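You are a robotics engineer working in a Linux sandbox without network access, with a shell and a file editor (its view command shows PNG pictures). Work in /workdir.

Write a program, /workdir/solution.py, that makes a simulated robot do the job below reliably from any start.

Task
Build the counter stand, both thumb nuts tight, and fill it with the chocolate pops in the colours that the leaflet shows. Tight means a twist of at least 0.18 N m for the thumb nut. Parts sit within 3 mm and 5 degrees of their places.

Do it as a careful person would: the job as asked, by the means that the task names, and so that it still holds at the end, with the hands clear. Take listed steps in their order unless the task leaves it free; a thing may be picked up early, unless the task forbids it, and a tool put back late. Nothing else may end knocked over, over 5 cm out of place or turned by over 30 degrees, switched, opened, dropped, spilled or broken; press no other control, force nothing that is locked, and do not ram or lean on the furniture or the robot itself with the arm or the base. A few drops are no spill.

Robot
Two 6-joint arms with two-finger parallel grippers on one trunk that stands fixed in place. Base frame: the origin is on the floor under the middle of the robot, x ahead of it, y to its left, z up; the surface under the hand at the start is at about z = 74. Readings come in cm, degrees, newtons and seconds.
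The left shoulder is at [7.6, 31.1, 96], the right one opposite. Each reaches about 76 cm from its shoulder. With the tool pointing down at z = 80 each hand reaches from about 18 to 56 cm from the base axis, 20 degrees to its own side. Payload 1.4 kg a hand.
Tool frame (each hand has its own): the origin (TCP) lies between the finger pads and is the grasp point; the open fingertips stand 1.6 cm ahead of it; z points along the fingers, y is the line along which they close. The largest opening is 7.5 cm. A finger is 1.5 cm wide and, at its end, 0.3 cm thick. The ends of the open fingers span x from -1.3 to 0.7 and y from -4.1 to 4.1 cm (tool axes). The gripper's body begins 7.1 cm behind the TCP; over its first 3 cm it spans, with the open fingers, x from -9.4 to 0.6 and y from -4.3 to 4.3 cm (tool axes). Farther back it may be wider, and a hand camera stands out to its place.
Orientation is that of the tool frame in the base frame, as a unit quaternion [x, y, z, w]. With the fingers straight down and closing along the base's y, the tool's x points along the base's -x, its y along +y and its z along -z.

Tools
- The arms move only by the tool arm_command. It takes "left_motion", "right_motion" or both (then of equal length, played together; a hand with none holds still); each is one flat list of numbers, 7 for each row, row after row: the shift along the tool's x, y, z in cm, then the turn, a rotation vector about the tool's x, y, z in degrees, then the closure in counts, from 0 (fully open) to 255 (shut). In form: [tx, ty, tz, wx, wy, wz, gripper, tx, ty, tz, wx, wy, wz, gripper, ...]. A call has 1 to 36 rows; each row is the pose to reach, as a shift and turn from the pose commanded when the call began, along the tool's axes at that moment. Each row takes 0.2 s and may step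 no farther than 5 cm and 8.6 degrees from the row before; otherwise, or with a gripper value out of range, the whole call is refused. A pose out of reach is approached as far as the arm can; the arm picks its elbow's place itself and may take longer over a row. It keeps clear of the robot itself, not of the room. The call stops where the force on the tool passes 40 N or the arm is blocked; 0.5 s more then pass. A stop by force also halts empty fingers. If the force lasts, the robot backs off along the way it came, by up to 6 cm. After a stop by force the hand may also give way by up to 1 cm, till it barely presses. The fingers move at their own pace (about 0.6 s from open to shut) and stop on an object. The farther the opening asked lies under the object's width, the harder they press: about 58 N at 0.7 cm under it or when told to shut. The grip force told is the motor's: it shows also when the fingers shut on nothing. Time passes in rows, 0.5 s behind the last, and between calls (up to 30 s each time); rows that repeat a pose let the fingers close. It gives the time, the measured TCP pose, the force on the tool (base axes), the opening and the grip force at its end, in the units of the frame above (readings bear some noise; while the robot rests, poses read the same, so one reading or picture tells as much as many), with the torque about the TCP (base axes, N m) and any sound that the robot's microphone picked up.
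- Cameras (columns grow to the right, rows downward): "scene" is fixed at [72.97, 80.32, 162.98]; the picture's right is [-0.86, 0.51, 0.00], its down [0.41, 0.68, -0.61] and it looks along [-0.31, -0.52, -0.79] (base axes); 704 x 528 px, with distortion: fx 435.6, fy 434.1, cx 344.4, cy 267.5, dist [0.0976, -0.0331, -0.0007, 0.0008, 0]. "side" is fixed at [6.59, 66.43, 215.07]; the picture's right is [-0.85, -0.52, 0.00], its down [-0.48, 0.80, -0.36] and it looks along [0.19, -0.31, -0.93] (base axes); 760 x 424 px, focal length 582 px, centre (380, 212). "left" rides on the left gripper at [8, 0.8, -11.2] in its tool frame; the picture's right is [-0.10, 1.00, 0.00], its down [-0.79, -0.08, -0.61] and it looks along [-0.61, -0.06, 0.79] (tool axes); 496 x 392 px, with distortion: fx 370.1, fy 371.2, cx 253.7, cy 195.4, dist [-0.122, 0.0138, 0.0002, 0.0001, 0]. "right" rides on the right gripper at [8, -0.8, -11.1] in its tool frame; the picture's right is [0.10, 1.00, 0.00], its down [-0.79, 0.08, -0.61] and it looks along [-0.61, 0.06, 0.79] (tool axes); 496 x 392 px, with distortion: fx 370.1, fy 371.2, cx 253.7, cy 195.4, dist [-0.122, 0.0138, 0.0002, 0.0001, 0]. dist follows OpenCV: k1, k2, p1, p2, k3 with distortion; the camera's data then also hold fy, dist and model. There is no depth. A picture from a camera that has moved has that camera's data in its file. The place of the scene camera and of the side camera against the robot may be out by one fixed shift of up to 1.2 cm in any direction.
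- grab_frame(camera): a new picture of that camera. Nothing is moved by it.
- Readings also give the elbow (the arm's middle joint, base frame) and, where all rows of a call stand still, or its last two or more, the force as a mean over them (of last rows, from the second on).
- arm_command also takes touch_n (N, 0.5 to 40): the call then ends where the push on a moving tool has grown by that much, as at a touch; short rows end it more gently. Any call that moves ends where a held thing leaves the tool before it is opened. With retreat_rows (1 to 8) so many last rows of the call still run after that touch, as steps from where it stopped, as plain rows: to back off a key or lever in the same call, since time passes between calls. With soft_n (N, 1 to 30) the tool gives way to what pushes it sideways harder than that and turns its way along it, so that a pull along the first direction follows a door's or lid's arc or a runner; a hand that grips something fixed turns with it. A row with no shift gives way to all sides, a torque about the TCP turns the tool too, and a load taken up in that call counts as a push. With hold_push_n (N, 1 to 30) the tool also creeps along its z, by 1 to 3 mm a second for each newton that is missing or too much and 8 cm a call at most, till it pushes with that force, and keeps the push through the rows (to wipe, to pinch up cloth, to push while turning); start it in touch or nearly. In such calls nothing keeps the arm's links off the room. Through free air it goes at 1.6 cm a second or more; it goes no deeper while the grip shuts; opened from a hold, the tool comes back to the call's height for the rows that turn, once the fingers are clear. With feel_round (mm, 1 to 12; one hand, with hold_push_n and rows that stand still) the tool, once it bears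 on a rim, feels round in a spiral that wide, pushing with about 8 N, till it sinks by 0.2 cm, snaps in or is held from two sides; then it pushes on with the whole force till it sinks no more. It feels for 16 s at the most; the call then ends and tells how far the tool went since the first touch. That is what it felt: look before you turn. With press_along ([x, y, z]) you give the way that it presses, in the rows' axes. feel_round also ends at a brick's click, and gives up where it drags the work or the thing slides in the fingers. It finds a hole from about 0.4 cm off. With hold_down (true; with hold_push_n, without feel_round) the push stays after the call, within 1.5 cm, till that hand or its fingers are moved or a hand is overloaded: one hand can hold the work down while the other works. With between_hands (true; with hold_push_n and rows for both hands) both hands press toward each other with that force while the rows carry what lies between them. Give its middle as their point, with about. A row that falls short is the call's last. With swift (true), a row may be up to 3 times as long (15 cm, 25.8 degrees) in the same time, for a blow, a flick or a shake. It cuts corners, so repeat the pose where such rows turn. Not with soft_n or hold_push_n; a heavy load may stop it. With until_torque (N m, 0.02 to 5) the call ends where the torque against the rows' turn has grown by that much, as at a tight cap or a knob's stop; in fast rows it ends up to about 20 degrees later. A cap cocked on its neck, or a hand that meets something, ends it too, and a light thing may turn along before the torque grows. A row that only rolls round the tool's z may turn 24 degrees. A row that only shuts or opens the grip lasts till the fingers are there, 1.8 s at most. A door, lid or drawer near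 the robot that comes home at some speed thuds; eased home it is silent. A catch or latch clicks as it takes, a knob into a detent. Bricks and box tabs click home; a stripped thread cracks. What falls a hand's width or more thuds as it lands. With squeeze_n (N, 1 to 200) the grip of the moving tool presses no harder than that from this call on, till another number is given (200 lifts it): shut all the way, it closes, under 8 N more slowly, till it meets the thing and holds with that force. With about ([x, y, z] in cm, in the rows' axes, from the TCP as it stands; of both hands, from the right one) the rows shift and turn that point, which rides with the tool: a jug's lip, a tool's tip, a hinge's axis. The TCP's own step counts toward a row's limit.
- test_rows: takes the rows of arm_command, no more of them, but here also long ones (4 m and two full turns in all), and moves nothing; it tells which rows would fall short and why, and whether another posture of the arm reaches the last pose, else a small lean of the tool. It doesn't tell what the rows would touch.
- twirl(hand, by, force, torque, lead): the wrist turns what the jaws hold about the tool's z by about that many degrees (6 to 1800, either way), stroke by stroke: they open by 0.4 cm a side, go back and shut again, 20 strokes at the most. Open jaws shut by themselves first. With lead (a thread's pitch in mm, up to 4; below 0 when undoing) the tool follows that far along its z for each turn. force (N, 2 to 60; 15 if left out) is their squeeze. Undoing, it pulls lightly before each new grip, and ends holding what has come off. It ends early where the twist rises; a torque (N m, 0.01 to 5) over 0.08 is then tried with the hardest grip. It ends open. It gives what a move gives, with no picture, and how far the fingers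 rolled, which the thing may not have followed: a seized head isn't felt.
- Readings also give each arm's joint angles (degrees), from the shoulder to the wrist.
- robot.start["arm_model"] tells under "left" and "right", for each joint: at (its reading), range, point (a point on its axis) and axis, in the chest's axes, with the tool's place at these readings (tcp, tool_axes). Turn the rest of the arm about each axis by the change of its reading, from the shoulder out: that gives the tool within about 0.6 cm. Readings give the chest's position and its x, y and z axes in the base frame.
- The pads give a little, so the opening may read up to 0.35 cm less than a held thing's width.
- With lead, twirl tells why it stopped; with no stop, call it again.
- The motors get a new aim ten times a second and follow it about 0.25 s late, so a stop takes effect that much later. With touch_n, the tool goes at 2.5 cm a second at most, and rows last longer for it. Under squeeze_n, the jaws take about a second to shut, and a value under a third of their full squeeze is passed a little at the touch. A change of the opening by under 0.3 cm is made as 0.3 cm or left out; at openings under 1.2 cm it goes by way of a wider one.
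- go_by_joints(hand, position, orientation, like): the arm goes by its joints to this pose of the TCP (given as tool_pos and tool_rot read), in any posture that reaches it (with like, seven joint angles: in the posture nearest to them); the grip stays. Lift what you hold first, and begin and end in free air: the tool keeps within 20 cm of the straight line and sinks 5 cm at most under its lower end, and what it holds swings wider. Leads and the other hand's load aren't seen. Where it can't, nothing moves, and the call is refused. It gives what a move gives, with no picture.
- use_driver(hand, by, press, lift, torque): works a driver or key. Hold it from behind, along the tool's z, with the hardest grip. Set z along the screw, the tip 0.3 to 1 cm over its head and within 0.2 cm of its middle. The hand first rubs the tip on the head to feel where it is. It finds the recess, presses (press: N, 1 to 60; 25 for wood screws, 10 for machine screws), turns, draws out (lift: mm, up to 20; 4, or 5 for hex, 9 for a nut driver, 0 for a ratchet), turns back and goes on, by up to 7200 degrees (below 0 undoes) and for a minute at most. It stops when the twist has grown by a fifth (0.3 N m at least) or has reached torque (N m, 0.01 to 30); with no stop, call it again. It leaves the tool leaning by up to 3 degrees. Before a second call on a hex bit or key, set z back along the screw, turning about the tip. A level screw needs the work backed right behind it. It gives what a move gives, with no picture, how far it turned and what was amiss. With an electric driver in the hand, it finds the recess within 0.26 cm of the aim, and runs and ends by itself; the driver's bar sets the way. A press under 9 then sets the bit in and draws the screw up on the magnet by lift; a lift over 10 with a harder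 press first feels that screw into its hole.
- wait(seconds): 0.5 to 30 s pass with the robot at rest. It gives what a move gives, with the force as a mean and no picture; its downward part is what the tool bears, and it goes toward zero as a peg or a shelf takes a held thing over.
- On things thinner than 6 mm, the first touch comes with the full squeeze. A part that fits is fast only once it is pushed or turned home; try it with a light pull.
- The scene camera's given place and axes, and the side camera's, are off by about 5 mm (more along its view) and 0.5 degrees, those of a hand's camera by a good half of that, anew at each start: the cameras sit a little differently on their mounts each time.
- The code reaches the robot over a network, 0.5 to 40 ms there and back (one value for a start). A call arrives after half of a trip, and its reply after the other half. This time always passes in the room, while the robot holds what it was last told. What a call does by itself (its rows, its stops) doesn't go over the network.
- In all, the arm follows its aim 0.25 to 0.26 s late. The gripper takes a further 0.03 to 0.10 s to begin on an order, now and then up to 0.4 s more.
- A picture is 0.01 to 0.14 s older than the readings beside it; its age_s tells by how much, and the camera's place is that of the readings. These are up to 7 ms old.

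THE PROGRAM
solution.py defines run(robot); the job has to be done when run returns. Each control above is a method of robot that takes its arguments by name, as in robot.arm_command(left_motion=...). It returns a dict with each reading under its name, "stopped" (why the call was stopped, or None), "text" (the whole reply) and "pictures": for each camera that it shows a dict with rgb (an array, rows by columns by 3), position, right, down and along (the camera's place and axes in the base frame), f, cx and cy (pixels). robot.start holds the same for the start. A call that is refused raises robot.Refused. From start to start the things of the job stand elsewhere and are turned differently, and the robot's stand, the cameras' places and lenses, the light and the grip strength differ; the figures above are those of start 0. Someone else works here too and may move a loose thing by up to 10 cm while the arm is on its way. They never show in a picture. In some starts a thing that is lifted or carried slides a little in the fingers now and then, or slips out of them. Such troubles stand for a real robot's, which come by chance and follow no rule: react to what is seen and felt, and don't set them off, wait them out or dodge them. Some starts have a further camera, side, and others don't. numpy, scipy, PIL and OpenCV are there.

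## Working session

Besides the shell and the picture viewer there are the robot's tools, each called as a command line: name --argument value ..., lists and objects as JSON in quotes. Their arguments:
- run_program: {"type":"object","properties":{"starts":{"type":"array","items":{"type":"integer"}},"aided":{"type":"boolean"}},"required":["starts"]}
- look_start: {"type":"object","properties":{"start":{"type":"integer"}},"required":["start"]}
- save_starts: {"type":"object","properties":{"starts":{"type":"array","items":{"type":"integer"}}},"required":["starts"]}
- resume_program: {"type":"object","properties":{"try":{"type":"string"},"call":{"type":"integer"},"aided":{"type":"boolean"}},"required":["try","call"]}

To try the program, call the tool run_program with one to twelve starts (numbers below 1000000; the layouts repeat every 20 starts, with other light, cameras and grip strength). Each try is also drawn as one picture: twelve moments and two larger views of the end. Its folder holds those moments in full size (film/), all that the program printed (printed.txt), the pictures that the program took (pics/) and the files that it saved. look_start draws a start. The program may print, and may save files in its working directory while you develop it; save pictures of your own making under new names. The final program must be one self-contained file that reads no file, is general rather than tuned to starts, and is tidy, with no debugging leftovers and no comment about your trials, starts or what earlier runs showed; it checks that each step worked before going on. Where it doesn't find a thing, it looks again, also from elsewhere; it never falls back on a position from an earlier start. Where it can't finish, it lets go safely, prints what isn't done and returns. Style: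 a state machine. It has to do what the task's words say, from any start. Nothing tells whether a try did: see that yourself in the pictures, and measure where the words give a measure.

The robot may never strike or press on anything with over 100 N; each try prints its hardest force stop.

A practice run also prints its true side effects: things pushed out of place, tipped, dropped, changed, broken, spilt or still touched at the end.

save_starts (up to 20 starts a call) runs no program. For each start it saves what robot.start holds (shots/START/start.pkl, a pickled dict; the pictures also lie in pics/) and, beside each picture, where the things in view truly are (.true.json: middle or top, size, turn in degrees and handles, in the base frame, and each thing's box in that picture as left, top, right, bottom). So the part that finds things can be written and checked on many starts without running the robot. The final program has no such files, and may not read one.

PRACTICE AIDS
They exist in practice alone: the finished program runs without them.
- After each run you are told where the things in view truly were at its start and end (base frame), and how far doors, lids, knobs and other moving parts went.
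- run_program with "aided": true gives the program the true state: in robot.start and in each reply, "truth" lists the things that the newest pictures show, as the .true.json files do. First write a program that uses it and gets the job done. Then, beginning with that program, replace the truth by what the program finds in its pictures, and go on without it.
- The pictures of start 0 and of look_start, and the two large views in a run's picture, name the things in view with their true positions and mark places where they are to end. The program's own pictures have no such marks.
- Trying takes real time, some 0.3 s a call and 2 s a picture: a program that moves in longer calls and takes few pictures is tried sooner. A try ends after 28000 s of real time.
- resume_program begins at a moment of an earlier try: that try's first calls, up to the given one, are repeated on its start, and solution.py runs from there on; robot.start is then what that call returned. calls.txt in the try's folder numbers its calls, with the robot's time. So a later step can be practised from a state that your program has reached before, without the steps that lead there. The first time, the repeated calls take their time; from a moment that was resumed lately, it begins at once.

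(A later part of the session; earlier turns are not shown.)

```bash
cd /workdir; cat src/p2.py
```

```text
# -------------------------------------------------------------------------------------- shapes

# A convex piece of a thing: the hull of its corners, grown by a radius; the colour of the piece;
# the colour against which its outline counts (None: any other); the spacing of outline samples.
Piece = namedtuple('Piece', 'corners radius colour ground spacing')


def box_corners(half_x, half_y, low, high, inset=0.0):
    return grid([inset - half_x, half_x - inset], [inset - half_y, half_y - inset], [low + inset, high - inset])


def tube_corners(x, y, radius, low, high):
    rim = heading(np.arange(0, 360, 15)) * radius * 1.005
    return np.vstack([rim + [x, y, low], rim + [x, y, high]])


# The stand's frame: origin on the table under its middle, x from the front sockets to the rods.
BASE_TOP, SOCKET, ROD_TOP = 2.1, 1.8, 9.4
PILLAR_HEIGHT, NUT_HEIGHT, SHELF_THICK = 5.0, 1.6, 1.0
SHELF_TOP = BASE_TOP + PILLAR_HEIGHT + SHELF_THICK
ROW_X, ROD_Y = 4.2, 12.5
BASE_ROW, SHELF_ROW = 5.4 * np.arange(2, -3, -1), 5.4 * np.arange(1.5, -2, -1)
BALL, STICK, STICK_RADIUS = 1.5, 7.4, 0.22

BASE_SHAPE = [Piece(box_corners(7, 15, 0, BASE_TOP, 0.12), 0.12, 'wood', 'table', 0.5)] + [
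    Piece(tube_corners(-ROW_X, y, 0.7, BASE_TOP, BASE_TOP + SOCKET), 0, 'brass', 'plain', 0.3) for y in BASE_ROW]
SHELF_SHAPE = [Piece(box_corners(2, 14.8, -SHELF_THICK / 2, SHELF_THICK / 2, 0.1), 0.1, 'wood', 'table', 0.5)] + [
    Piece(tube_corners(0, y, 0.7, SHELF_THICK / 2, SHELF_THICK / 2 + SOCKET), 0, 'brass', 'plain', 0.3)
    for y in SHELF_ROW]

# The leaflet's frame: origin under the middle of its lower edge, x away from the reader.
PAGE = pose(rot(30 * EY))
FLAVOURS = ('milk', 'white', 'ruby')
ROUND = {'pillar': (1.2, PILLAR_HEIGHT / 2), 'nut': (1.4, NUT_HEIGHT / 2)}

# A pop's frame has its origin in the ball and z pointing from the stick's tip to the ball.
SHAPES = {
    'shelf': SHELF_SHAPE,
    'pillar': [Piece(tube_corners(0, 0, 1.2, -PILLAR_HEIGHT / 2, PILLAR_HEIGHT / 2), 0, 'brown', None, 0.25)],
    'nut': [Piece(tube_corners(0, 0, 1.4, -NUT_HEIGHT / 2, NUT_HEIGHT / 2), 0, 'metal', None, 0.2)],
    'block': [Piece(box_corners(4.8, 12.5, 0, 2.6), 0, 'paper', 'table', 0.7)],
    'leaflet': [Piece(apply(PAGE, box_corners(0.02, 21, 0, 29.7)), 0, 'paper', 'table', 0.7)],
    **{flavour: [Piece(np.zeros((1, 3)), BALL, flavour, None, 0.2),
                 Piece(vec(0, 0, [-BALL - 0.5, STICK_RADIUS - STICK]), STICK_RADIUS, 'stick', None, 0.2)]
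       for flavour in FLAVOURS}}


def lying(angle):
    """The direction from the ball to the tip of a pop that lies on the table with this heading."""
    drop = (BALL - STICK_RADIUS) / STICK
    return heading(angle) * np.sqrt(1 - drop ** 2) - drop * EZ


def finger_corners(side, gap):
    """A finger as three convex pieces, from its tip backward, in the tool's frame."""
    cuts = [(1.6, -0.57, 0.67, 0.28), (-1.4, -2.84, 0.78, 0.72), (-3.0, -4.1, 0.7, 1.3),
            (-5.4, -10.3, 0.7, 2.4), (-7.1, -10.3, 0.7, 2.4)]
    rings = [grid([back, front], [side * gap / 2, side * (gap / 2 + thick)], [z]) for z, back, front, thick in cuts]
    return [np.vstack(rings[:2]), np.vstack(rings[1:3]), np.vstack(rings[2:])]


FINGERTIP_SHAPE = [Piece(finger_corners(side, 7.62)[0], 0, 'dark', None, 0.15) for side in (1, -1)]


def outline(piece, T, eye):
    """Points on the outline of a piece as seen from the eye, and the outward normals there."""
    corners = apply(T, piece.corners)
    view = along(eye, corners.mean(0) - eye)
    local = apply(inv(view), corners)
    if len(corners) == 1:
        count = int(2 * np.pi * piece.radius / piece.spacing)
        lean = min(piece.radius / local[0, 2], 0.9)
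        normals = (heading(np.arange(count) * 360 / count) * np.sqrt(1 - lean ** 2) - lean * EZ) @ view[:3, :3].T
        return corners + piece.radius * normals, normals
    seen = 100 * local[:, :2] / np.maximum(local[:, 2:], 1)
    a = corners[cv2.convexHull(seen.astype(np.float32), returnPoints=False)[:, 0]]
    b = np.roll(a, -1, 0)
    counts = np.maximum(norm(b - a) // piece.spacing, 1).astype(int)
    side = np.repeat(np.arange(len(a)), counts)
    share = (np.arange(len(side)) - np.repeat(np.cumsum(counts) - counts, counts) + 0.5) / counts[side]
    normals = unit(np.cross(b - eye, a - eye))[side]
    return a[side] + (b - a)[side] * share[:, None] + piece.radius * normals, normals


# ------------------------------------------------------------------------------------ pictures

def above(x, limit, width):
    return 0.5 + 0.5 * np.tanh((x - limit) / (2 * width))


def below(x, limit, width):
    return above(-x, -limit, width)


# How much a pixel looks like each material, from its redness, blueness and brightness: the logs
# of red over green, of blue over green and of the mean, each less that of the green table.
COLOURS = {
    'table': lambda r, b, v: below(r, .12, .02) * above(b, -.2, .04) * below(b, .12, .03) * above(v, -.85, .08),
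    'wood': lambda r, b, v: above(r, .27, .03) * below(b, -.08, .03) * above(b, -.55, .06) * above(v, -.9, .1),
    'brass': lambda r, b, v: below(b, -.55, .06) * above(r, .1, .04),
    'metal': lambda r, b, v: below(b, -.42, .05) * above(r, .1, .04),
    'brown': lambda r, b, v: above(r, .3, .03) * below(b, .02, .02) * above(b, -.42, .04) * below(v, -.22, .07),
    'milk': lambda r, b, v: above(r, .27, .02) * above(b + .75 * r, .13, .015) * below(b, .04, .015),
    'ruby': lambda r, b, v: above(r, .3, .03) * above(b, .06, .015),
    'white': lambda r, b, v: above(r, .115, .015) * below(r, .3, .015) * above(b, -.13, .02) * below(b, .055, .01)
    * above(v, -.6, .1),
    'pale': lambda r, b, v: above(r, .1, .02) * below(r, .29, .02) * above(b, -.02, .02) * above(v, -.4, .08),
    'stick': lambda r, b, v: above(r, .09, .02) * below(r, .3, .02) * above(b, -.04, .02) * below(b, .16, .015)
    * above(v, -.7, .08),
    'dark': lambda r, b, v: above(r, .08, .03) * below(r, .33, .03) * above(b, -.08, .03) * below(v, -.35, .08),
}
COLOURS['paper'] = lambda *c: np.maximum(COLOURS['white'](*c), COLOURS['pale'](*c))
COLOURS['plain'] = lambda *c: COLOURS['wood'](*c) + COLOURS['table'](*c)


def tones(rgb, blur=0.7):
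    logs = np.log(cv2.GaussianBlur(rgb.astype(np.float32), (0, 0), blur) + 6)
    return np.dstack([logs[..., 0] - logs[..., 1], logs[..., 2] - logs[..., 1], logs.mean(-1)])


def sample(image, uv, outside=0):
    """The image at the given pixel places, of any shape."""
    places = np.asarray(uv, np.float32).reshape(-1, 2)
    padded = np.resize(places, (len(places) // 1024 + 1, 1024, 2))
    values = cv2.remap(image, padded, None, cv2.INTER_LINEAR, borderValue=outside)
    return values.reshape((-1,) + image.shape[2:])[:len(places)].reshape(uv.shape[:-1] + image.shape[2:])


class Lens:
    """The optics of a hand camera and the table's colour as it shows it."""

    def __init__(self, data):
        self.focal = np.array([data['f'], data.get('fy', data['f'])])
        self.centre = np.array([data['cx'], data['cy']])
        self.distortion = np.array(data.get('dist', np.zeros(5)), float)
        self.size = np.array(data['rgb'].shape[1::-1])
        self.table_tones = []

    def project(self, local):
        n = np.clip(local[..., :2] / np.maximum(local[..., 2:], 0.5), -1.3, 1.3)
        x, y, r = n[..., 0], n[..., 1], (n * n).sum(-1)
        k1, k2, p1, p2, k3 = self.distortion
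        skew = vec(2 * p1 * x * y + p2 * (r + 2 * x * x), p1 * (r + 2 * y * y) + 2 * p2 * x * y)
        return (n * (1 + r * (k1 + r * (k2 + r * k3)))[..., None] + skew) * self.focal + self.centre

    def rays(self, uv):
        n = (np.asarray(uv, float) - self.centre) / self.focal
        for _ in range(6):
            n = n + (uv - self.project(vec(n[..., 0], n[..., 1], 1))) / self.focal
        return unit(vec(n[..., 0], n[..., 1], 1))

    def learn_table(self, rgb):
        red, blue, value = np.moveaxis(tones(rgb, 1.5)[::3, ::3], -1, 0)
        green = (red < -0.08) & (red > -0.6) & (blue > -0.45) & (blue < 0.15) & (value > 4.1)
        if green.mean() > 0.08 and len(self.table_tones) < 15:
            self.table_tones.append([np.median(c[green]) for c in (red, blue, value)])

    @property
    def table(self):
        return np.median(self.table_tones or [[-0.2, -0.1, 4.8]], 0).astype(np.float32)


@lru_cache(maxsize=32)
def open_view(lens, hand, gap):
    """The pixels that a hand's own gripper leaves free."""
    free = np.ones(lens.size[::-1], np.uint8)
    rail = grid([-9.4, 0.6], [-4.5, 4.5], [-10.1, -6.6])
    for corners in finger_corners(1, gap) + finger_corners(-1, gap) + [rail]:
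        uv = lens.project(apply(inv(camera_mount(hand)), corners))
        cv2.fillConvexPoly(free, cv2.convexHull(uv.astype(np.int32)), 0)
    return cv2.erode(free, np.ones((15, 15), np.uint8), borderValue=1).astype(np.float32)


class Picture:
    """A picture of a hand camera, with the camera's pose and the doubt about that pose."""

    def __init__(self, rgb, lens, hand, q, gap, camera, doubt):
        self.rgb, self.lens, self.hand, self.q, self.gap = rgb, lens, hand, q, gap
        self.camera, self.doubt, self.maps = camera, doubt, {}
        self.free = open_view(lens, hand, round(gap, 1))
        self.blockers, self.on_stand = np.zeros((0, 4)), None

    @property
    def eye(self):
        return self.camera[:3, 3]

    @cached_property
    def tones(self):
        return tones(self.rgb) - self.lens.table

    @cached_property
    def clear(self):
        """The pixels that are covered neither by the own gripper nor by the other arm."""
        width, height = self.lens.size
        uv = vec(np.arange(2, width, 4), np.arange(2, height, 4)[:, None])
        covered = hidden(self.eye, self.eye + 28 * self.rays(uv), self.blockers).astype(np.float32)
        return self.free * (cv2.resize(covered, (int(width), int(height))) < 0.1)

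    def colour(self, name):
        if name not in self.maps:
            self.maps[name] = COLOURS[name](*np.moveaxis(self.tones, -1, 0)).astype(np.float32)
        return self.maps[name]

    def project(self, points):
        return self.lens.project((points - self.eye) @ self.camera[:3, :3])

    def rays(self, uv):
        return self.lens.rays(uv) @ self.camera[:3, :3].T

    def at_height(self, uv, z):
        rays = self.rays(uv)
        return self.eye + rays * ((z - self.eye[2]) / np.minimum(rays[..., 2], -1e-3))[..., None]

    def sees(self, points):
        """Which points lie in the picture, neither behind the own gripper nor behind the other arm."""
        ahead = (points - self.eye) @ self.camera[:3, 2] > 3
        return ahead & (sample(self.free, self.project(points)) > 0.9) & ~hidden(self.eye, points, self.blockers)


def hidden(eye, points, spheres):
    """Which lines of sight from the eye to the points pass through one of the spheres."""
    ray = (points - eye)[..., None, :]
    centres = spheres[:, :3] - np.asarray(eye)[..., None, :]
    share = (centres * ray).sum(-1) / (ray * ray).sum(-1)
    return ((share > 0) & (share < 1) & (norm(centres - share[..., None] * ray) < spheres[:, 3])).any(-1)


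# ----------------------------------------------------------------------------- outline fitting

Edges = namedtuple('Edges', 'points normals scale offset found piece')
Fit = namedtuple('Fit', 'pose doubt support')
EDGE_NOISE, EDGE_BIAS = 0.6, 0.4


def find_edges(picture, shape, T, reach, vote=False):
    """For each visible outline point of a shape, how many pixels outward its edge is seen.

    With vote, the points first agree on one shift of the whole outline.
    """
    steps = np.arange(-reach - 3, reach + 3.01, 0.5)
    inner = np.arange(6, len(steps) - 6)
    rows = []
    for index, piece in enumerate(shape):
        points, normals = outline(piece, T, picture.eye)
        shown = picture.sees(points)
        points, normals = points[shown], normals[shown]
        uv = picture.project(points)
        ahead = (picture.project(points + 0.02 * normals) - uv) / 0.02
        line = uv[:, None] + unit(ahead)[:, None] * steps[:, None]
        inside = sample(picture.colour(piece.colour), line)
        ground = sample(picture.colour(piece.ground), line) if piece.ground else 1 - 0.8 * inside
        rgb = sample(picture.rgb, line).astype(float)
        match = (inside[:, inner - 3] + inside[:, inner - 4]) * (ground[:, inner + 3] + ground[:, inner + 4]) / 4
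        contrast = norm(rgb[:, inner + 2] - rgb[:, inner - 2])
        rows.append((points, normals, ahead, rgb, match, contrast, np.full(len(points), index)))
    points, normals, ahead, rgb, match, contrast, piece = (np.concatenate(column) for column in zip(*rows))
    score = match * contrast / (contrast + 30)
    each, expected, width = np.arange(len(points)), np.zeros(len(points)), 2.0 * reach
    if vote and len(points):
        shifts = grid(*[np.arange(-reach, reach + 1)] * 2)
        offsets = shifts[norm(shifts) <= reach] @ unit(ahead).T
        votes = ndimage.maximum_filter1d(score, 5, axis=1)[each, np.rint(2 * (offsets + reach)).astype(int)]
        expected, width = offsets[np.argmax(votes.sum(1) * (1 - 0.2 * np.mean(offsets ** 2, 1) / reach ** 2))], 4.0
    best = np.argmax(score * np.exp(-((steps[inner] - expected[:, None]) / width) ** 2), 1)
    window = rgb[each[:, None], inner[best, None] + np.arange(-4, 5)]
    step = window[:, 0] - window[:, -1]
    share = np.einsum('nkc,nc->nk', window[:, 1:-1] - window[:, -1:], step) / ((step ** 2).sum(1)[:, None] + 1e-6)
    offset = steps[inner[best]] + 0.5 * (np.clip(share, -0.2, 1.2).sum(1) - 3.5)
    found = (match[each, best] > 0.2) & (contrast[each, best] > 9)
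    return Edges(points, normals, norm(ahead), offset, found, piece)


def edge_slopes(edges, origin):
    """Pixels by which each edge moves outward per unit of a twist of the thing about origin."""
    turn = np.radians(np.cross(edges.points - origin, edges.normals))
    return np.hstack([turn, edges.normals]) * edges.scale[:, None]


def edge_equations(edges, slopes, slack, tolerance, guess):
    """Normal equations for the first six unknowns; the others, with covariance slack, drop out."""
    J = np.hstack([slopes, edges.piece[:, None] == 0, edges.piece[:, None] > 0])
    prior = np.zeros((J.shape[1],) * 2)
    prior[6:-2, 6:-2], prior[-2:, -2:] = np.linalg.inv(slack), np.eye(2) / EDGE_BIAS ** 2
    rest, miss = np.zeros(J.shape[1] - 6), edges.offset - J[:, :6] @ guess
    for soft in (2 * tolerance, tolerance, tolerance):
        weight = edges.found / (1 + ((miss - J[:, 6:] @ rest) / soft) ** 2) / EDGE_NOISE ** 2
        H, g = J.T @ (J * weight[:, None]) + prior, J.T @ (weight * edges.offset)
        rest = np.linalg.solve(H[6:, 6:], g[6:] - H[6:, :6] @ guess)
    gain = H[:6, 6:] @ np.linalg.inv(H[6:, 6:])
    agree = edges.found & (np.abs(miss - J[:, 6:] @ rest) < 1.2)
    return H[:6, :6] - gain @ H[6:, :6], g[:6] - gain @ g[6:], agree


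def narrowing(reach):
    return [int(np.ceil(max(reach * share, 3))) for share in (1, 0.6, 0.3, 0.15, 0)]


def fit_thing(pictures, shape, T, doubt, reach=8):
    """The pose of a shape, near T with the covariance doubt, that best explains the pictures.

    The support holds, per picture and piece, the numbers of agreeing and of visible outline points.
    """
    start, prior = T, np.linalg.inv(doubt)
    for round_, pixels in enumerate(narrowing(reach)):
        found = [find_edges(p, shape, T, pixels, vote=round_ == 0) for p in pictures]
        slopes = [np.hstack([edge_slopes(e, T[:3, 3]), edge_slopes(e, p.eye)]) for e, p in zip(found, pictures)]
        step = np.zeros(6)
        for tolerance in (pixels, pixels / 2, pixels / 4):
            parts = [edge_equations(e, J, p.doubt, tolerance, step) for e, J, p in zip(found, slopes, pictures)]
            H = prior + sum(part[0] for part in parts)
            step = np.linalg.solve(H, prior @ twist_to(T, start) + sum(part[1] for part in parts))
        T = twisted(T, step)
    support = [[np.bincount(e.piece, part[2], len(shape)), np.bincount(e.piece, minlength=len(shape))]
               for e, part in zip(found, parts)]
    return Fit(T, np.linalg.inv(H), np.array(support, float).transpose(0, 2, 1))


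def fit_camera(picture, shape, T, reach):
    """Moves a picture's camera so that a shape at T fits it.

    Gives the pose that the edges alone ask for, its information matrix and the agreement of each edge.
    """
    start, prior = picture.camera, np.linalg.inv(picture.doubt)
    for round_, pixels in enumerate(narrowing(reach)):
        edges = find_edges(picture, shape, T, pixels, vote=round_ == 0)
        step = np.zeros(6)
        for tolerance in (pixels, pixels / 2, pixels / 4):
            H, g, agree = edge_equations(edges, -edge_slopes(edges, picture.eye), np.zeros((0, 0)), tolerance, step)
            step = np.linalg.solve(H + prior, g + prior @ twist_to(picture.camera, start))
        last, picture.camera = picture.camera, twisted(picture.camera, step)
    picture.doubt = np.linalg.inv(H + prior)
    loose = np.linalg.inv(spread([3] * 3, [1.5] * 3))
    return twisted(last, np.linalg.solve(H + loose, g + loose @ step)), H, agree
```

```bash
cd /workdir; cat src/p3.py
```

```text
# ------------------------------------------------------------------------------ finding things

class Overhead:
    """A grid over a part of the table, onto which pictures are laid as if seen from above."""

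    def __init__(self, low, high, step=0.4):
        self.x, self.y, self.step = np.arange(low[0], high[0], step), np.arange(low[1], high[1], step), step

    @classmethod
    def around(cls, point, radius, step=0.4):
        return cls(point[:2] - radius, point[:2] + radius, step)

    def points(self, height):
        return vec(self.x[:, None], self.y, TABLE + height)

    def lay(self, pictures, paint, height):
        """The mean of paint(picture) in the plane at that height, and how much each cell was seen."""
        points = self.points(height).astype(np.float32)
        total, seen = 0, np.zeros(points.shape[:2], np.float32)
        for picture in pictures:
            local = (points - picture.eye.astype(np.float32)) @ picture.camera[:3, :3].astype(np.float32)
            inside = (np.abs(local[..., :2]) < 0.85 * local[..., 2:]).all(-1) & (local[..., 2] < 80)
            uv, weight = np.full(seen.shape + (2,), -9, np.float32), np.zeros_like(seen)
            uv[inside] = picture.lens.project(local[inside])
            weight[inside] = np.minimum(40 / norm(local[inside]), 1.3) ** 2
            weight *= cv2.remap(picture.clear, uv, None, cv2.INTER_NEAREST)
            total = total + np.atleast_3d(cv2.remap(paint(picture), uv, None, cv2.INTER_LINEAR)) * weight[..., None]
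            seen += weight
        return total / (seen[..., None] + 1e-3), seen

    def stencil(self, pattern, size, yaw=0.0):
        """A pattern(x, y) on cells of this grid, turned by yaw."""
        steps = np.arange(-int(size / self.step), int(size / self.step) + 1) * self.step
        local = vec(steps[:, None], steps, 0) @ rot(yaw * EZ)
        return pattern(local[..., 0], local[..., 1]).astype(np.float32)

    def match(self, evidence, pattern, size, yaws):
        """Where a pattern of ones and minus ones fits evidence between -1 and 1 best, and how well."""
        best = (-1, None)
        for yaw in yaws:
            stencil = self.stencil(pattern, size, yaw)
            for sign in (1, -1):
                stencil[sign * stencil > 0] /= 2 * (sign * stencil > 0).sum()
            scores = cv2.filter2D(evidence.astype(np.float32), -1, stencil, borderType=cv2.BORDER_CONSTANT)
            i, j = np.unravel_index(scores.argmax(), scores.shape)
            best = max(best, (scores[i, j], flat(self.x[i], self.y[j], yaw)), key=lambda found: found[0])
        return best


def rectangle(half_x, half_y, rim=1.6):
    def pattern(x, y):
        out = np.maximum(np.abs(x) - half_x, np.abs(y) - half_y)
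        return 1.0 * (out < -0.2) - ((out > 0.4) & (out < rim))
    return pattern


def woodwork(picture):
    return np.maximum(picture.colour('wood'), picture.colour('brass'))


def match_stand(pictures, view, yaws=np.arange(-90, 90, 4)):
    """The pose of the stand's base, to about a centimetre, and how well it matches."""
    wood, seen = view.lay(pictures, woodwork, BASE_TOP)
    score, T = view.match((2 * wood[..., 0] - 1) * (seen > 0.1), rectangle(7, 15, 2.5), 20, yaws)

    def brass_in_front(T):
        strip = apply(T, grid(np.arange(-6.5, -1.5, 0.3), np.arange(-13, 13, 0.3), [BASE_TOP + SOCKET / 2]))
        return sum(sample(p.colour('brass') * p.free, p.project(strip)).sum() for p in pictures)

    return score, max(T, T @ pose(rot(180 * EZ)), key=brass_in_front)


def aim_at_base(picture, stand, reach=90):
    """The picture's camera, turned so that the base at the given pose covers the wood that it shows."""
    area = np.zeros(np.add(picture.free.shape, 2 * reach), np.float32)
    rim = picture.project(outline(BASE_SHAPE[0], stand, picture.eye)[0])
    cv2.fillPoly(area, [(rim + reach).astype(np.int32)], 1)
    scores = cv2.matchTemplate(area, (2 * woodwork(picture) - 1) * picture.free, cv2.TM_CCORR)
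    right, down = np.degrees((reach - np.array(cv2.minMaxLoc(scores)[3])) / picture.lens.focal)
    return picture.camera @ pose(rot([down, -right, 0]))



def match_box(pictures, view, paint, half_x, half_y, height, count=1):
    """The poses, on the table, of up to count boxes whose top has the given paint."""
    colour, seen = view.lay(pictures, paint, height)
    evidence, found = (2 * colour[..., 0] - 1) * (seen > 0.1), []
    for _ in range(count):
        score, T = view.match(evidence, rectangle(half_x, half_y), half_y + 3, np.arange(-90, 90, 3))
        if score > 0.55:
            found.append(T)
            evidence[(np.abs(apply(inv(T), view.points(0))[..., :2]) < [half_x + 1, half_y + 1]).all(-1)] = -1
    return found


def match_leaflet(pictures, view):
    """The pose of the leaflet, from where its lower edge meets the table, and how well it matches."""
    def edge(x, y):
        page, flank = (x > 0.2) & (np.abs(y) < 20.5), (np.abs(y) > 22) & (np.abs(y) < 29) & (x > -2.5)
        return 1.0 * (page & (x < 1.8)) - ((x < -0.5) & (x > -1.5) & (np.abs(y) < 22) | flank & (x < 1.5))

    paper, seen = view.lay(pictures, lambda p: p.colour('paper'), 0.3)
    return view.match((2 * paper[..., 0] - 1) * (seen > 0.1), edge, 30, np.arange(-45, 45, 2))


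def nearest_views(pictures, point, count=5):
    showing = [p for p in pictures if p.sees(point[None])[0]]
    return sorted(showing, key=lambda p: norm(p.eye - point))[:count]


def agreement(fit):
    """The share of the visible outline of a fitted thing's first piece that was found."""
    agreeing, visible = fit.support[:, 0].sum(0)
    return agreeing / (visible + 4)


def filling(picture, piece, T):
    """The share of a piece's face that has the piece's colour in a picture."""
    centre = apply(T, piece.corners.mean(0))
    face = centre + (outline(piece, T, picture.eye)[0] - centre) * np.array([0.45, 0.75])[:, None, None]
    face = face[picture.sees(face)]
    return sample(picture.colour(piece.colour), picture.project(face)).sum() / (len(face) + 4)


def likeness(pictures, kind, fit):
    """How well outline and colour bear out a fit; pictures in which the thing is covered count less."""
    agreeing, visible = fit.support[:, 0].T
    merits = np.array([filling(p, SHAPES[kind][0], fit.pose) for p in pictures]) * agreeing / (visible + 4)
    return np.average(merits, weights=(merits + 0.3) * (visible + 1))


DIRECTIONS = unit(RNG.normal(size=(5000, 3)))


def find_stick(pictures, ball, flavour, directions):
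    """Of the directions from a ball to the tip of its stick, the one that the pictures bear out best, and how well."""
    steps = np.append(np.linspace(BALL + 0.5, STICK - 0.4, 12), STICK + np.array([0.6, 1.0, 1.4]))
    signs, total, count = np.where(steps < STICK, 1, -1), 0, 0
    for picture in pictures:
        centre = fit_thing([picture], SHAPES[flavour][:1], pose(p=ball), spread([0.01] * 3, [0.2] * 3), 5).pose[:3, 3]
        sight = unit(centre - picture.eye)
        points = centre + directions[:, None] * steps[:, None]
        aside = 0.5 * unit(np.cross(directions, sight))[:, None]
        shown = picture.sees(points) & (norm(np.cross(points - centre, sight)) > BALL + 0.15)
        uv = picture.project(np.array([points, points + aside, points - aside]))
        pale, bright = sample(picture.colour('stick'), uv), sample(picture.tones[..., 2], uv)
        line = pale[0] - np.maximum(pale[1:].min(0), 0.5 * pale[1:].max(0))
        ridge = np.minimum(pale[0], np.abs(bright[0] - bright[1:]).min(0) / 0.15)
        total = total + (np.maximum(line, 0.7 * ridge) * shown) @ signs
        count = count + shown[:, signs > 0].sum(1)
    scores = total / (0.5 * count + 0.5 * count.max() + 6)
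    return directions[scores.argmax()], scores.max()


def fit_pop(pictures, flavour, ball):
    """The pose of a pop that lies or leans about a ball, and whether its stick was made out."""
    stick, score = find_stick(pictures, ball, flavour, lying(np.arange(0, 360, 1.5)))
    if score < 0.65 or ball[2] > TABLE + BALL + 0.5:
        other, other_score = find_stick(pictures, ball, flavour, DIRECTIONS[ball[2] + STICK * DIRECTIONS[:, 2] > TABLE - 0.3])
        if other_score > score + 0.12 or ball[2] > TABLE + BALL + 0.5:
            stick, score = other, other_score
    T = along(ball, -stick)
    return fit_thing(pictures, SHAPES[flavour], T, spread([4] * 3, [0.2] * 3), 4).pose, score > 0.25


# For each small kind: its radius, and the heights at which its middle is looked for.
SMALL = {'pillar': (1.2, (1.5, 2.8, 4.1)), 'nut': (1.4, (1.0, 2.8)),
         **{flavour: (BALL, (1.5, 2.8, 4.1, 6.0, 8.2)) for flavour in FLAVOURS}}
LOOKALIKES = ('pillar', 'milk')


def blobs(pictures, view):
    """Round patches in the colours of the small kinds, as kind and point, the best borne out first."""
    found = []
    for height in SMALL['milk'][1]:
        kinds = [kind for kind in SMALL if height in SMALL[kind][1] or kind == 'nut' and height == BALL]
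        colours, seen = view.lay(pictures, lambda p: np.dstack([p.colour(SHAPES[k][0].colour) for k in kinds]), height)
        for kind, colour in zip(kinds, np.moveaxis(colours, -1, 0)):
            disc = view.stencil(lambda x, y: np.hypot(x, y) < SMALL[kind][0] - 0.2, 4)
            ring = view.stencil(lambda x, y: np.abs(np.hypot(x, y) - SMALL[kind][0] - 1.2) < 0.5, 4)
            score = cv2.filter2D(np.ascontiguousarray(colour), -1, disc / disc.sum() - ring / ring.sum())
            peaks = (score > 0.22) & (score == ndimage.maximum_filter(score, int(2.4 / view.step) | 1))
            ranks = score[peaks] * np.minimum(seen[peaks], 4) ** 0.5 * (1 if height == BALL else 0.7)
            found += [(rank, kind, point) for rank, point in zip(ranks, view.points(height)[peaks])]
    return [blob[1:] for blob in sorted(found, key=lambda blob: -blob[0])]


def first_guesses(kind, point):
    """Poses that a small thing about a point may have, with their doubt and a handicap."""
    if kind in FLAVOURS:
        return [(pose(p=point), spread([0.01] * 3, [0.8, 0.8, 0.25 if point[2] < TABLE + 2 else 0.7]), 0)]
    radius, half = ROUND[kind]
    floor = TABLE + 2.4 * (point[2] - TABLE > half + 1.4)
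    return [(flat(*point[:2], 0, floor + half), spread([0.3, 0.3, 0.01], [0.8, 0.8, 0.25]), 0)] + [
        (along([*point[:2], floor + radius], heading(yaw)), spread([1, 1, 15], [0.8, 0.8, 0.25]), 0.12)
        for yaw in range(0, 180, 30)]


def identify(pictures, kinds, point):
    """Which of the kinds lies about a point, as likeness, kind and pose."""
    options = [(handicap, kind, T, doubt) for kind in kinds for T, doubt, handicap in first_guesses(kind, point)]
    best = (0, None, None)
    for handicap, kind, T, doubt in sorted(options, key=lambda option: option[0]):
        if not handicap or best[0] < 0.5:
            fit = fit_thing(pictures, SHAPES[kind][:1], T, doubt, 12)
            best = max(best, (likeness(pictures, kind, fit) - handicap, kind, fit.pose), key=lambda found: found[0])
    return best


def before_page(eye, point, leaflet):
    """Whether a point, seen from the eye, has the leaflet's drawings behind it."""
    a, b = apply(inv(leaflet @ PAGE), [eye, point])
    _, y, z = a + (b - a) * a[0] / (a[0] - b[0])
    return a[0] < b[0] and abs(y) < 20.5 and 1 < z < 30


def spot(pictures, view, solids, leaflet):
    """The small things that the pictures show, apart from the solids and from what is drawn on the leaflet."""
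    things, bodies = [], []
    for kind, point in blobs(pictures, view):
        if distance(point, solids + bodies) < 0.5:
            continue
        showing = [p for p in nearest_views(pictures, point, 8) if in_sight(p.eye[None], point[None], solids, 0).all()
                   and in_sight(np.array([p.eye, 2 * point - p.eye]), point[None], bodies, 0.3).all()][:5]
        telling = [p for p in showing if not before_page(p.eye, point, leaflet)]
        ball = Piece(np.zeros((1, 3)), 1.2, SHAPES[kind][0].colour, None, 0.3)
        if not telling or np.mean([filling(p, ball, pose(p=point)) for p in telling]) < 0.3:
            continue
        merit, kind, T = identify(showing, LOOKALIKES if kind in LOOKALIKES else [kind], point)
        if merit > 0.3 and distance(T[:3, 3], solids + bodies) > 0.6:
            things.append(Thing(kind, T))
            things[-1].merit = merit
            if kind in FLAVOURS:
                things[-1].pose, things[-1].whole = fit_pop(nearest_views(pictures, T[:3, 3]), kind, T[:3, 3])
            bodies += things[-1].solids[:1]
    return things
```

```bash
cd /workdir; cat src/p4.py
```

```text
# ---------------------------------------------------------------------------- room and clearance

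# A box or, if round, a cylinder about z, with half sizes and grown by a radius.
Solid = namedtuple('Solid', 'pose half radius round')
FAR = 3.0


def block(T, half_x, half_y, low, high):
    return Solid(T @ pose(p=[0, 0, (low + high) / 2]), np.array([half_x, half_y, (high - low) / 2]), 0, False)


def post(T, x, y, radius, low, high):
    return Solid(T @ pose(p=[x, y, (low + high) / 2]), np.array([radius, radius, (high - low) / 2]), 0, True)


def globe(centre, radius):
    return Solid(pose(p=centre), np.zeros(3), radius, False)


def solids_of(kind, T):
    if kind in FLAVOURS:
        return [globe(T[:3, 3], BALL + 0.05), post(T, 0, 0, STICK_RADIUS, -STICK, 0)]
    if kind in ROUND:
        radius, half = ROUND[kind]
        return [post(T, 0, 0, radius, -half, half)]
    if kind == 'shelf':
        return [block(T, 2, 14.8, -0.5, 0.5)] + [post(T, 0, y, 0.7, 0, 0.5 + SOCKET) for y in SHELF_ROW]
    if kind == 'base':
        return ([block(T, 7, 15, 0, BASE_TOP)] + [post(T, -ROW_X, y, 0.7, 0, BASE_TOP + SOCKET) for y in BASE_ROW]
                + [post(T, ROW_X, y, 0.4, 0, ROD_TOP) for y in (ROD_Y, -ROD_Y)])
    if kind == 'leaflet':
        return [block(T @ PAGE @ pose(p=10 * EX), 10, 21.2, -1, 30)]
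    if kind == 'rest':
        return [block(T, 0.6, 9.6, 0, 1.2)] + [block(T @ pose(p=y * EY), 2.5, 0.6, 0, 1.2) for y in (9, -9)]
    return [block(T, 4.8, 12.5, 0, 2.6)]


def spheres_of(kind):
    """Spheres that cover a thing while it is carried, in its own frame."""
    if kind == 'shelf':
        return np.vstack([grid([-1.1, 1.1], np.linspace(-14, 14, 19), [0], [1.1]), vec(0, SHELF_ROW, 1.5, 1.1)])
    if kind in FLAVOURS:
        return np.vstack([[0, 0, 0, BALL], vec(0, 0, np.linspace(-2, 0.3 - STICK, 6), 0.4)])
    return vec(0, 0, [-1.6, 0, 1.6], 1.45) if kind == 'pillar' else vec(0, 0, [0], 1.55)


class Thing:
    """Something on the table. A pop is whole if its stick has been made out."""

    def __init__(self, kind, T):
        self.kind, self.pose, self.whole = kind, T, True

    @property
    def point(self):
        return self.pose[:3, 3]

    @property
    def solids(self):
        return solids_of(self.kind, self.pose)


def clearance(spheres, solids, floor=TABLE):
    """The least distance, up to FAR, of each set of spheres (..., n, 4) from the solids and the table."""
    rows = spheres.reshape(-1, 4)
    least = np.minimum(rows[:, 2] - rows[:, 3] - floor, FAR)
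    low, high = rows[:, :3].T - rows[:, 3] - FAR, rows[:, :3].T + rows[:, 3] + FAR
    lowest, highest = low.min(1, initial=np.inf), high.max(1, initial=-np.inf)
    for solid in solids:
        centre, extent = solid.pose[:3, 3], np.abs(solid.pose[:3, :3]) @ solid.half + solid.radius
        if (centre + extent < lowest).any() or (centre - extent > highest).any():
            continue
        near = np.flatnonzero(low[2] < centre[2] + extent[2])
        for axis in (1, 0):
            near = near[(low[axis, near] < centre[axis] + extent[axis]) & (high[axis, near] > centre[axis] - extent[axis])]
        local = np.abs((rows[near, :3] - centre) @ solid.pose[:3, :3])
        out = vec(norm(local[:, :2]), local[:, 2]) - solid.half[1:] if solid.round else local - solid.half
        distance = norm(np.maximum(out, 0)) + np.minimum(out.max(1), 0) - solid.radius - rows[near, 3]
        least[near] = np.minimum(least[near], distance)
    return least.reshape(spheres.shape[:-1]).min(-1)


def distance(point, solids):
    return clearance(np.append(point, 0)[None], solids, 0)


def in_sight(eyes, points, solids, spare=0.2):
    """Which eyes (n x 3) have a free line to which points (m x 3)."""
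    steps = np.array([0.8, 1.3, 1.9, 2.6, 3.4, 4.3, 5.3, 6.4, 7.6, 9, 10.5, 12, 14, 16, 18, 20, 23, 26])
    lines = eyes[:, None] - points
    probes = points[:, None] + unit(lines)[:, :, None] * np.minimum(steps, norm(lines)[..., None])[..., None]
    return clearance(np.concatenate([probes, np.full(probes.shape[:-1] + (1,), spare)], -1), solids, 0) > 0


def place_spheres(T, spheres):
    centres = apply(T, spheres[:, :3])
    return np.concatenate([centres, np.broadcast_to(spheres[:, 3:], centres.shape[:-1] + (1,))], -1)


def finger_spheres(gap):
    rows = [(1.44, 0.16, -0.5, 0.52, 3), (0.8, 0.21, -0.95, 0.5, 3), (0, 0.27, -1.5, 0.45, 4),
            (-1, 0.35, -2.2, 0.4, 4), (-2.2, 0.52, -2.9, 0.2, 4), (-3.6, 0.8, -4.6, -0.1, 4), (-5.9, 1.2, -9.2, -0.4, 6)]
    return np.vstack([vec(np.linspace(back, front, count), side * (gap / 2 + radius), z, radius)
                      for z, radius, back, front, count in rows for side in (1, -1)])


PALM_SPHERES = np.vstack([
    grid(np.linspace(-8.3, -0.5, 4), np.linspace(-3.3, 3.3, 4), [-8.2], [1.4]),
    vec(-4.4, 0, [-11, -14, -17], 3.2), [[-8, 0, -10, 2.2]], vec([0.5, 2.2, 3.9, 5.6], 0, -12, 0.9)])
ROBOT_BODY = [block(flat(-2, 0), 18, 46, 6, 16), post(flat(-8, 0), 0, 0, 5, 0, 75), block(flat(-2, 0), 14, 14, 55, 80)]


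def hand_spheres(hand, gap):
    camera = np.append(apply(camera_mount(hand), [0, 0, -1]), 1.8)
    return np.vstack([finger_spheres(gap), PALM_SPHERES, camera])


def link_spheres(hand, q):
    """Spheres over the upper arm (the first four), the forearm and the wrist."""
    frames = joint_frames(hand, q)
    return np.concatenate([
        place_spheres(frames[1], vec(0, 0, [0, 8, 16, 24], 4.8)),
        place_spheres(frames[2], vec([3, 9, 15, 20, 24.5], 0, 6, 4.2)),
        place_spheres(frames[3], vec([4, 7.4, 7.4], 0, [3, 4.5, 0], [3.5, 3.8, 3.5]))], -2)


# ------------------------------------------------------------------------------ driving the arms

OPEN, SHUT, NO_LOAD = 7.5, 0.4, np.zeros((0, 4))
PARKED = {hand: np.array([55.0 * SIDE[hand], -25, 15, 65, 0, 0]) for hand in HANDS}


def closure(gap):
    """The gripper count that leaves this opening."""
    return int(np.clip(round(253 - gap / 0.0301), 0, 255)) if 0 < gap < OPEN else 255 * (gap <= 0)


def straight(A, B, step=0.5):
    """Poses on the straight way from A to B, both included."""
    twist = twist_to(A, B)
    count = int(max(norm(twist[3:]), norm(twist[:3]) / 3) / step) + 2
    return twisted(A, np.linspace(0, 1, count)[:, None] * twist)


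def joint_line(stops, step=2.5):
    parts = [np.linspace(a, b, int(np.abs(b - a).max() / step) + 2)[1:] for a, b in zip(stops, stops[1:])]
    return np.vstack([stops[0]] + parts)


def effort(a, b):
    """About how many seconds it takes from one posture to another."""
    return norm((b - a) * [1.3, 1.2, 1.2, 0.8, 1, 1]) / 45


class Rig:
    """The two arms and their cameras, spoken to in true poses."""

    def __init__(self, robot):
        self.robot, self.reply, self.calibration = robot, robot.start, Calibration()
        self.aim = {hand: self.read_pose(hand) for hand in HANDS}
        self.grip = {hand: closure(self.gap(hand) + 0.1) for hand in HANDS}
        self.load = {hand: NO_LOAD for hand in HANDS}
        self.lenses, self.rested = {}, True

    def read_pose(self, hand):
        return pose(Rotation.from_quat(self.reply[hand + '_tool_rot']).as_matrix(), self.reply[hand + '_tool_pos'])

    def q(self, hand):
        return inverse(hand, self.read_pose(hand))[0]

    def tool(self, hand):
        return self.calibration.tool(hand, self.q(hand))

    def gap(self, hand):
        return self.reply[hand + '_finger_gap']

    def spheres(self, hand, q=None, gap=None, load=None):
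        """Spheres over an arm and what it holds; by default as it stands now."""
        q = self.q(hand) if q is None else q
        own = [hand_spheres(hand, self.gap(hand) if gap is None else gap), self.load[hand] if load is None else load]
        return np.concatenate([link_spheres(hand, q), place_spheres(self.calibration.tool(hand, q), np.vstack(own))], -2)

    def arm_solids(self, hand, spare=1.5):
        """An arm as an obstacle to the other one."""
        coarse = np.vstack([vec([0, -1.5, -2, -7, -2, -7], [0, 0, 3, 3, -3, -3], [0, -3, -7, -7, -7, -7], 3.5),
                            [[-4.4, 0, -13, 4], [8.5, 0, -12, 2], [3.5, 0, -12, 2]], self.load[hand]])
        spheres = np.vstack([link_spheres(hand, self.q(hand)), place_spheres(self.tool(hand), coarse)])
        return [globe(s[:3], s[3] + spare) for s in spheres]

    def room(self, hand, q, solids, gap=None, load=None):
        """The clearance of postures from the solids, the robot's body and the own upper arm."""
        spheres = self.spheres(hand, q, gap, load)
        own = norm(spheres[..., :3, None, :3] - spheres[..., None, 12:, :3]) - 5.5 - spheres[..., None, 12:, 3]
        return np.minimum(clearance(spheres[..., 2:, :], solids + ROBOT_BODY), own.min((-1, -2)))

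    def send(self, hand, poses, **options):
        """Plays poses, as the arm reads them, one in each row. Tells whether all were played."""
        for first in range(0, len(poses), 36):
            batch = poses[first:first + 36]
            steps = inv(self.aim[hand]) @ batch
            rows = np.column_stack([steps[:, :3, 3], rotvec(steps[:, :3, :3]), np.full(len(batch), self.grip[hand])])
            self.reply = self.robot.arm_command(**{hand + '_motion': rows.ravel().tolist()}, **options)
            self.aim[hand], self.rested = batch[-1], False
            if self.reply['stopped']:
                self.aim[hand] = self.read_pose(hand)
                return False
        return True

    def follow(self, hand, path, pace=1.0, **options):
        """Moves through a dense path of postures at a share of the top speed, easing in and out."""
        poses = np.concatenate([self.aim[hand][None], forward(hand, path)])
        twists = twist_to(poses[:-1], poses[1:])
        swings = np.abs(np.diff(inverse(hand, poses)[0][:, :4], axis=0)).max(1)
        spans = np.max([norm(twists[:, 3:]) / 4.6, norm(twists[:, :3]) / 8, swings / 7], 0) + 1e-9
        marks = np.append(0, np.cumsum(spans))
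        speed = np.ones(1)
        while len(speed) < 2 or speed.sum() * pace < marks[-1]:
            rows = np.arange(len(speed) + 1)
            speed = np.minimum(1, 0.3 * (1 + np.minimum(rows, rows[::-1])))
        wanted = np.cumsum(speed) / speed.sum() * marks[-1]
        at = np.minimum(np.searchsorted(marks, wanted) - 1, len(spans) - 1)
        return self.send(hand, twisted(poses[at], twists[at] * ((wanted - marks[at]) / spans[at])[:, None]), **options)

    def resync(self, hand):
        """In free air, takes the arm's aim to be where the arm is."""
        self.aim[hand] = self.read_pose(hand)

    def aimed(self, hand):
        """The true pose that the arm is aiming at."""
        return self.calibration.tool(hand, inverse(hand, self.aim[hand])[0])

    def trace(self, hand, poses, pace=0.4, **options):
        return self.follow(hand, self.calibration.joints(hand, poses)[0], pace, **options)

    def slide(self, hand, T, pace=0.4, **options):
        """Moves the aim in a straight line to the true pose T."""
        return self.trace(hand, straight(self.aimed(hand), T)[1:], pace, **options)

    def settle(self, hand, T, points, tolerance, tries=8):
        """In free air, nudges the arm until the given points of the tool lie as they do at T."""
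        for attempt in range(tries + 1):
            now = self.tool(hand)
            miss = norm((apply(now, points) - apply(T, points)) * [1, 1, 0.4]).max()
            if miss < tolerance or attempt == tries:
                return miss
            self.resync(hand)
            self.slide(hand, twisted(now, twist_to(now, T) * (1 if attempt == 0 else 0.7)), 0.3)

    def set_gap(self, hand, gap, squeeze=200):
        self.grip[hand] = closure(gap)
        self.send(hand, self.aim[hand][None], squeeze_n=squeeze)
        return self.gap(hand)

    def route(self, hand, goal, solids):
        """A dense free path of postures from the present one to the goal, or None."""
        start = self.q(hand)
        ends = self.room(hand, np.array([start, goal]), solids)

        def raised(q):
            T = self.calibration.tool(hand, q)
            inward = unit((shoulder(hand) - T[:3, 3]) * [1, 1, 0])
            shifts = np.array([up * EZ + back * inward for up in (4, 9, 16) for back in (0, 4, 10)])
            options, margin = self.calibration.joints(hand, shifted(T, shifts))
            return [[]] + [[option] for option in options[margin > 0]]

        middles = RNG.uniform([-25, -35, -35, 0, -30, -30], [25, 25, 35, 85, 30, 30], (12, 6))
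        middles[:, [0, 5]] += (start + goal)[[0, 5]] / 2
        middles = [[]] + [[q] for q in np.clip(middles, JOINT_LOW + 3, JOINT_HIGH - 3)]
        routes = [[start] + a + m + b + [goal] for a in raised(start) for m in middles for b in raised(goal)]
        routes.sort(key=lambda stops: sum(effort(a, b) + 0.2 for a, b in zip(stops, stops[1:])))
        tips, known = self.calibration.tool(hand, np.array([start, goal]))[:, :3, 3], {}

        def spare(a, b):
            """The least clearance on a leg, apart from what is owed to the tightness of the ends."""
            key = a.tobytes() + b.tobytes()
            if key not in known:
                path = joint_line([a, b], 1.8)
                room = self.room(hand, path, solids)
                away = norm(self.calibration.tool(hand, path)[:, None, :3, 3] - tips)
                known[key] = room[room < (ends - 0.15 + 0.2 * away).min(1)].min(initial=FAR)
            return known[key]

        for needed in (1.8, 0.7):
            for stops in routes:
                if all(spare(a, b) > needed for a, b in zip(stops, stops[1:])):
                    return joint_line(stops)
        return None

    def reach(self, hand, goal, solids, pace=1.0):
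        """Goes to a posture through free air, if there is a way; the other arm makes room if it has to."""
        other = OTHER[hand]
        blocked = clearance(self.spheres(hand, goal), self.arm_solids(other), 0) < 0.5
        path = None if blocked else self.route(hand, goal, solids + self.arm_solids(other))
        if path is None and not len(self.load[other]) and effort(self.q(other), PARKED[other]) > 0.2:
            if self.go_along(other, self.route(other, PARKED[other], solids + self.arm_solids(hand))):
                path = self.route(hand, goal, solids + self.arm_solids(other))
        return self.go_along(hand, path, pace)

    def travel(self, hand, goal, solids, pace=1.0):
        if not self.reach(hand, goal, solids, pace):
            raise Setback('no free way for the %s arm' % hand)

    def go_along(self, hand, path, pace=1.0):
        if path is None:
            return False
        self.resync(hand)
        if not self.follow(hand, path[1:], pace):
            raise Setback('the %s arm was stopped: %s' % (hand, self.reply['stopped']))
        return True

    def rest(self):
        """Lets the arms come to rest, if they have just moved."""
        if not self.rested:
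            self.reply, self.rested = self.robot.wait(seconds=0.5), True

    def picture(self, hand):
        self.rest()
        data = self.robot.grab_frame(camera=hand)['pictures'][hand]
        lens = self.lenses.setdefault(hand, Lens(data))
        lens.learn_table(data['rgb'])
        q, model = self.q(hand), self.calibration
        picture = Picture(data['rgb'], lens, hand, q, self.gap(hand), model.camera(hand, q), model.camera_doubt(hand, q))
        picture.blockers = self.spheres(OTHER[hand], load=NO_LOAD)
        return picture

    def viewpoints(self, hand, target, near, far, lowest=25, count=3000):
        """Random postures in which the camera has the target in the free top of its picture."""
        rise = np.arcsin(RNG.uniform(np.sin(np.radians(lowest)), 1, count))
        back = heading(RNG.uniform(0, 360, count)) * np.cos(rise)[:, None] + EZ * np.sin(rise)[:, None]
        cameras = along(target + back * RNG.uniform(near, far, (count, 1)), -back, RNG.normal(size=(count, 3)))
        cameras = cameras @ pose(rot(vec(RNG.uniform(-17, -11, count), RNG.uniform(-10, 10, count), 0)))
        q, margin = self.calibration.joints(hand, cameras @ inv(self.calibration.lens(hand)))
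        easy = (margin > 4) & (np.abs(q[:, 0]) < 78)
        return q[easy], cameras[easy]
```

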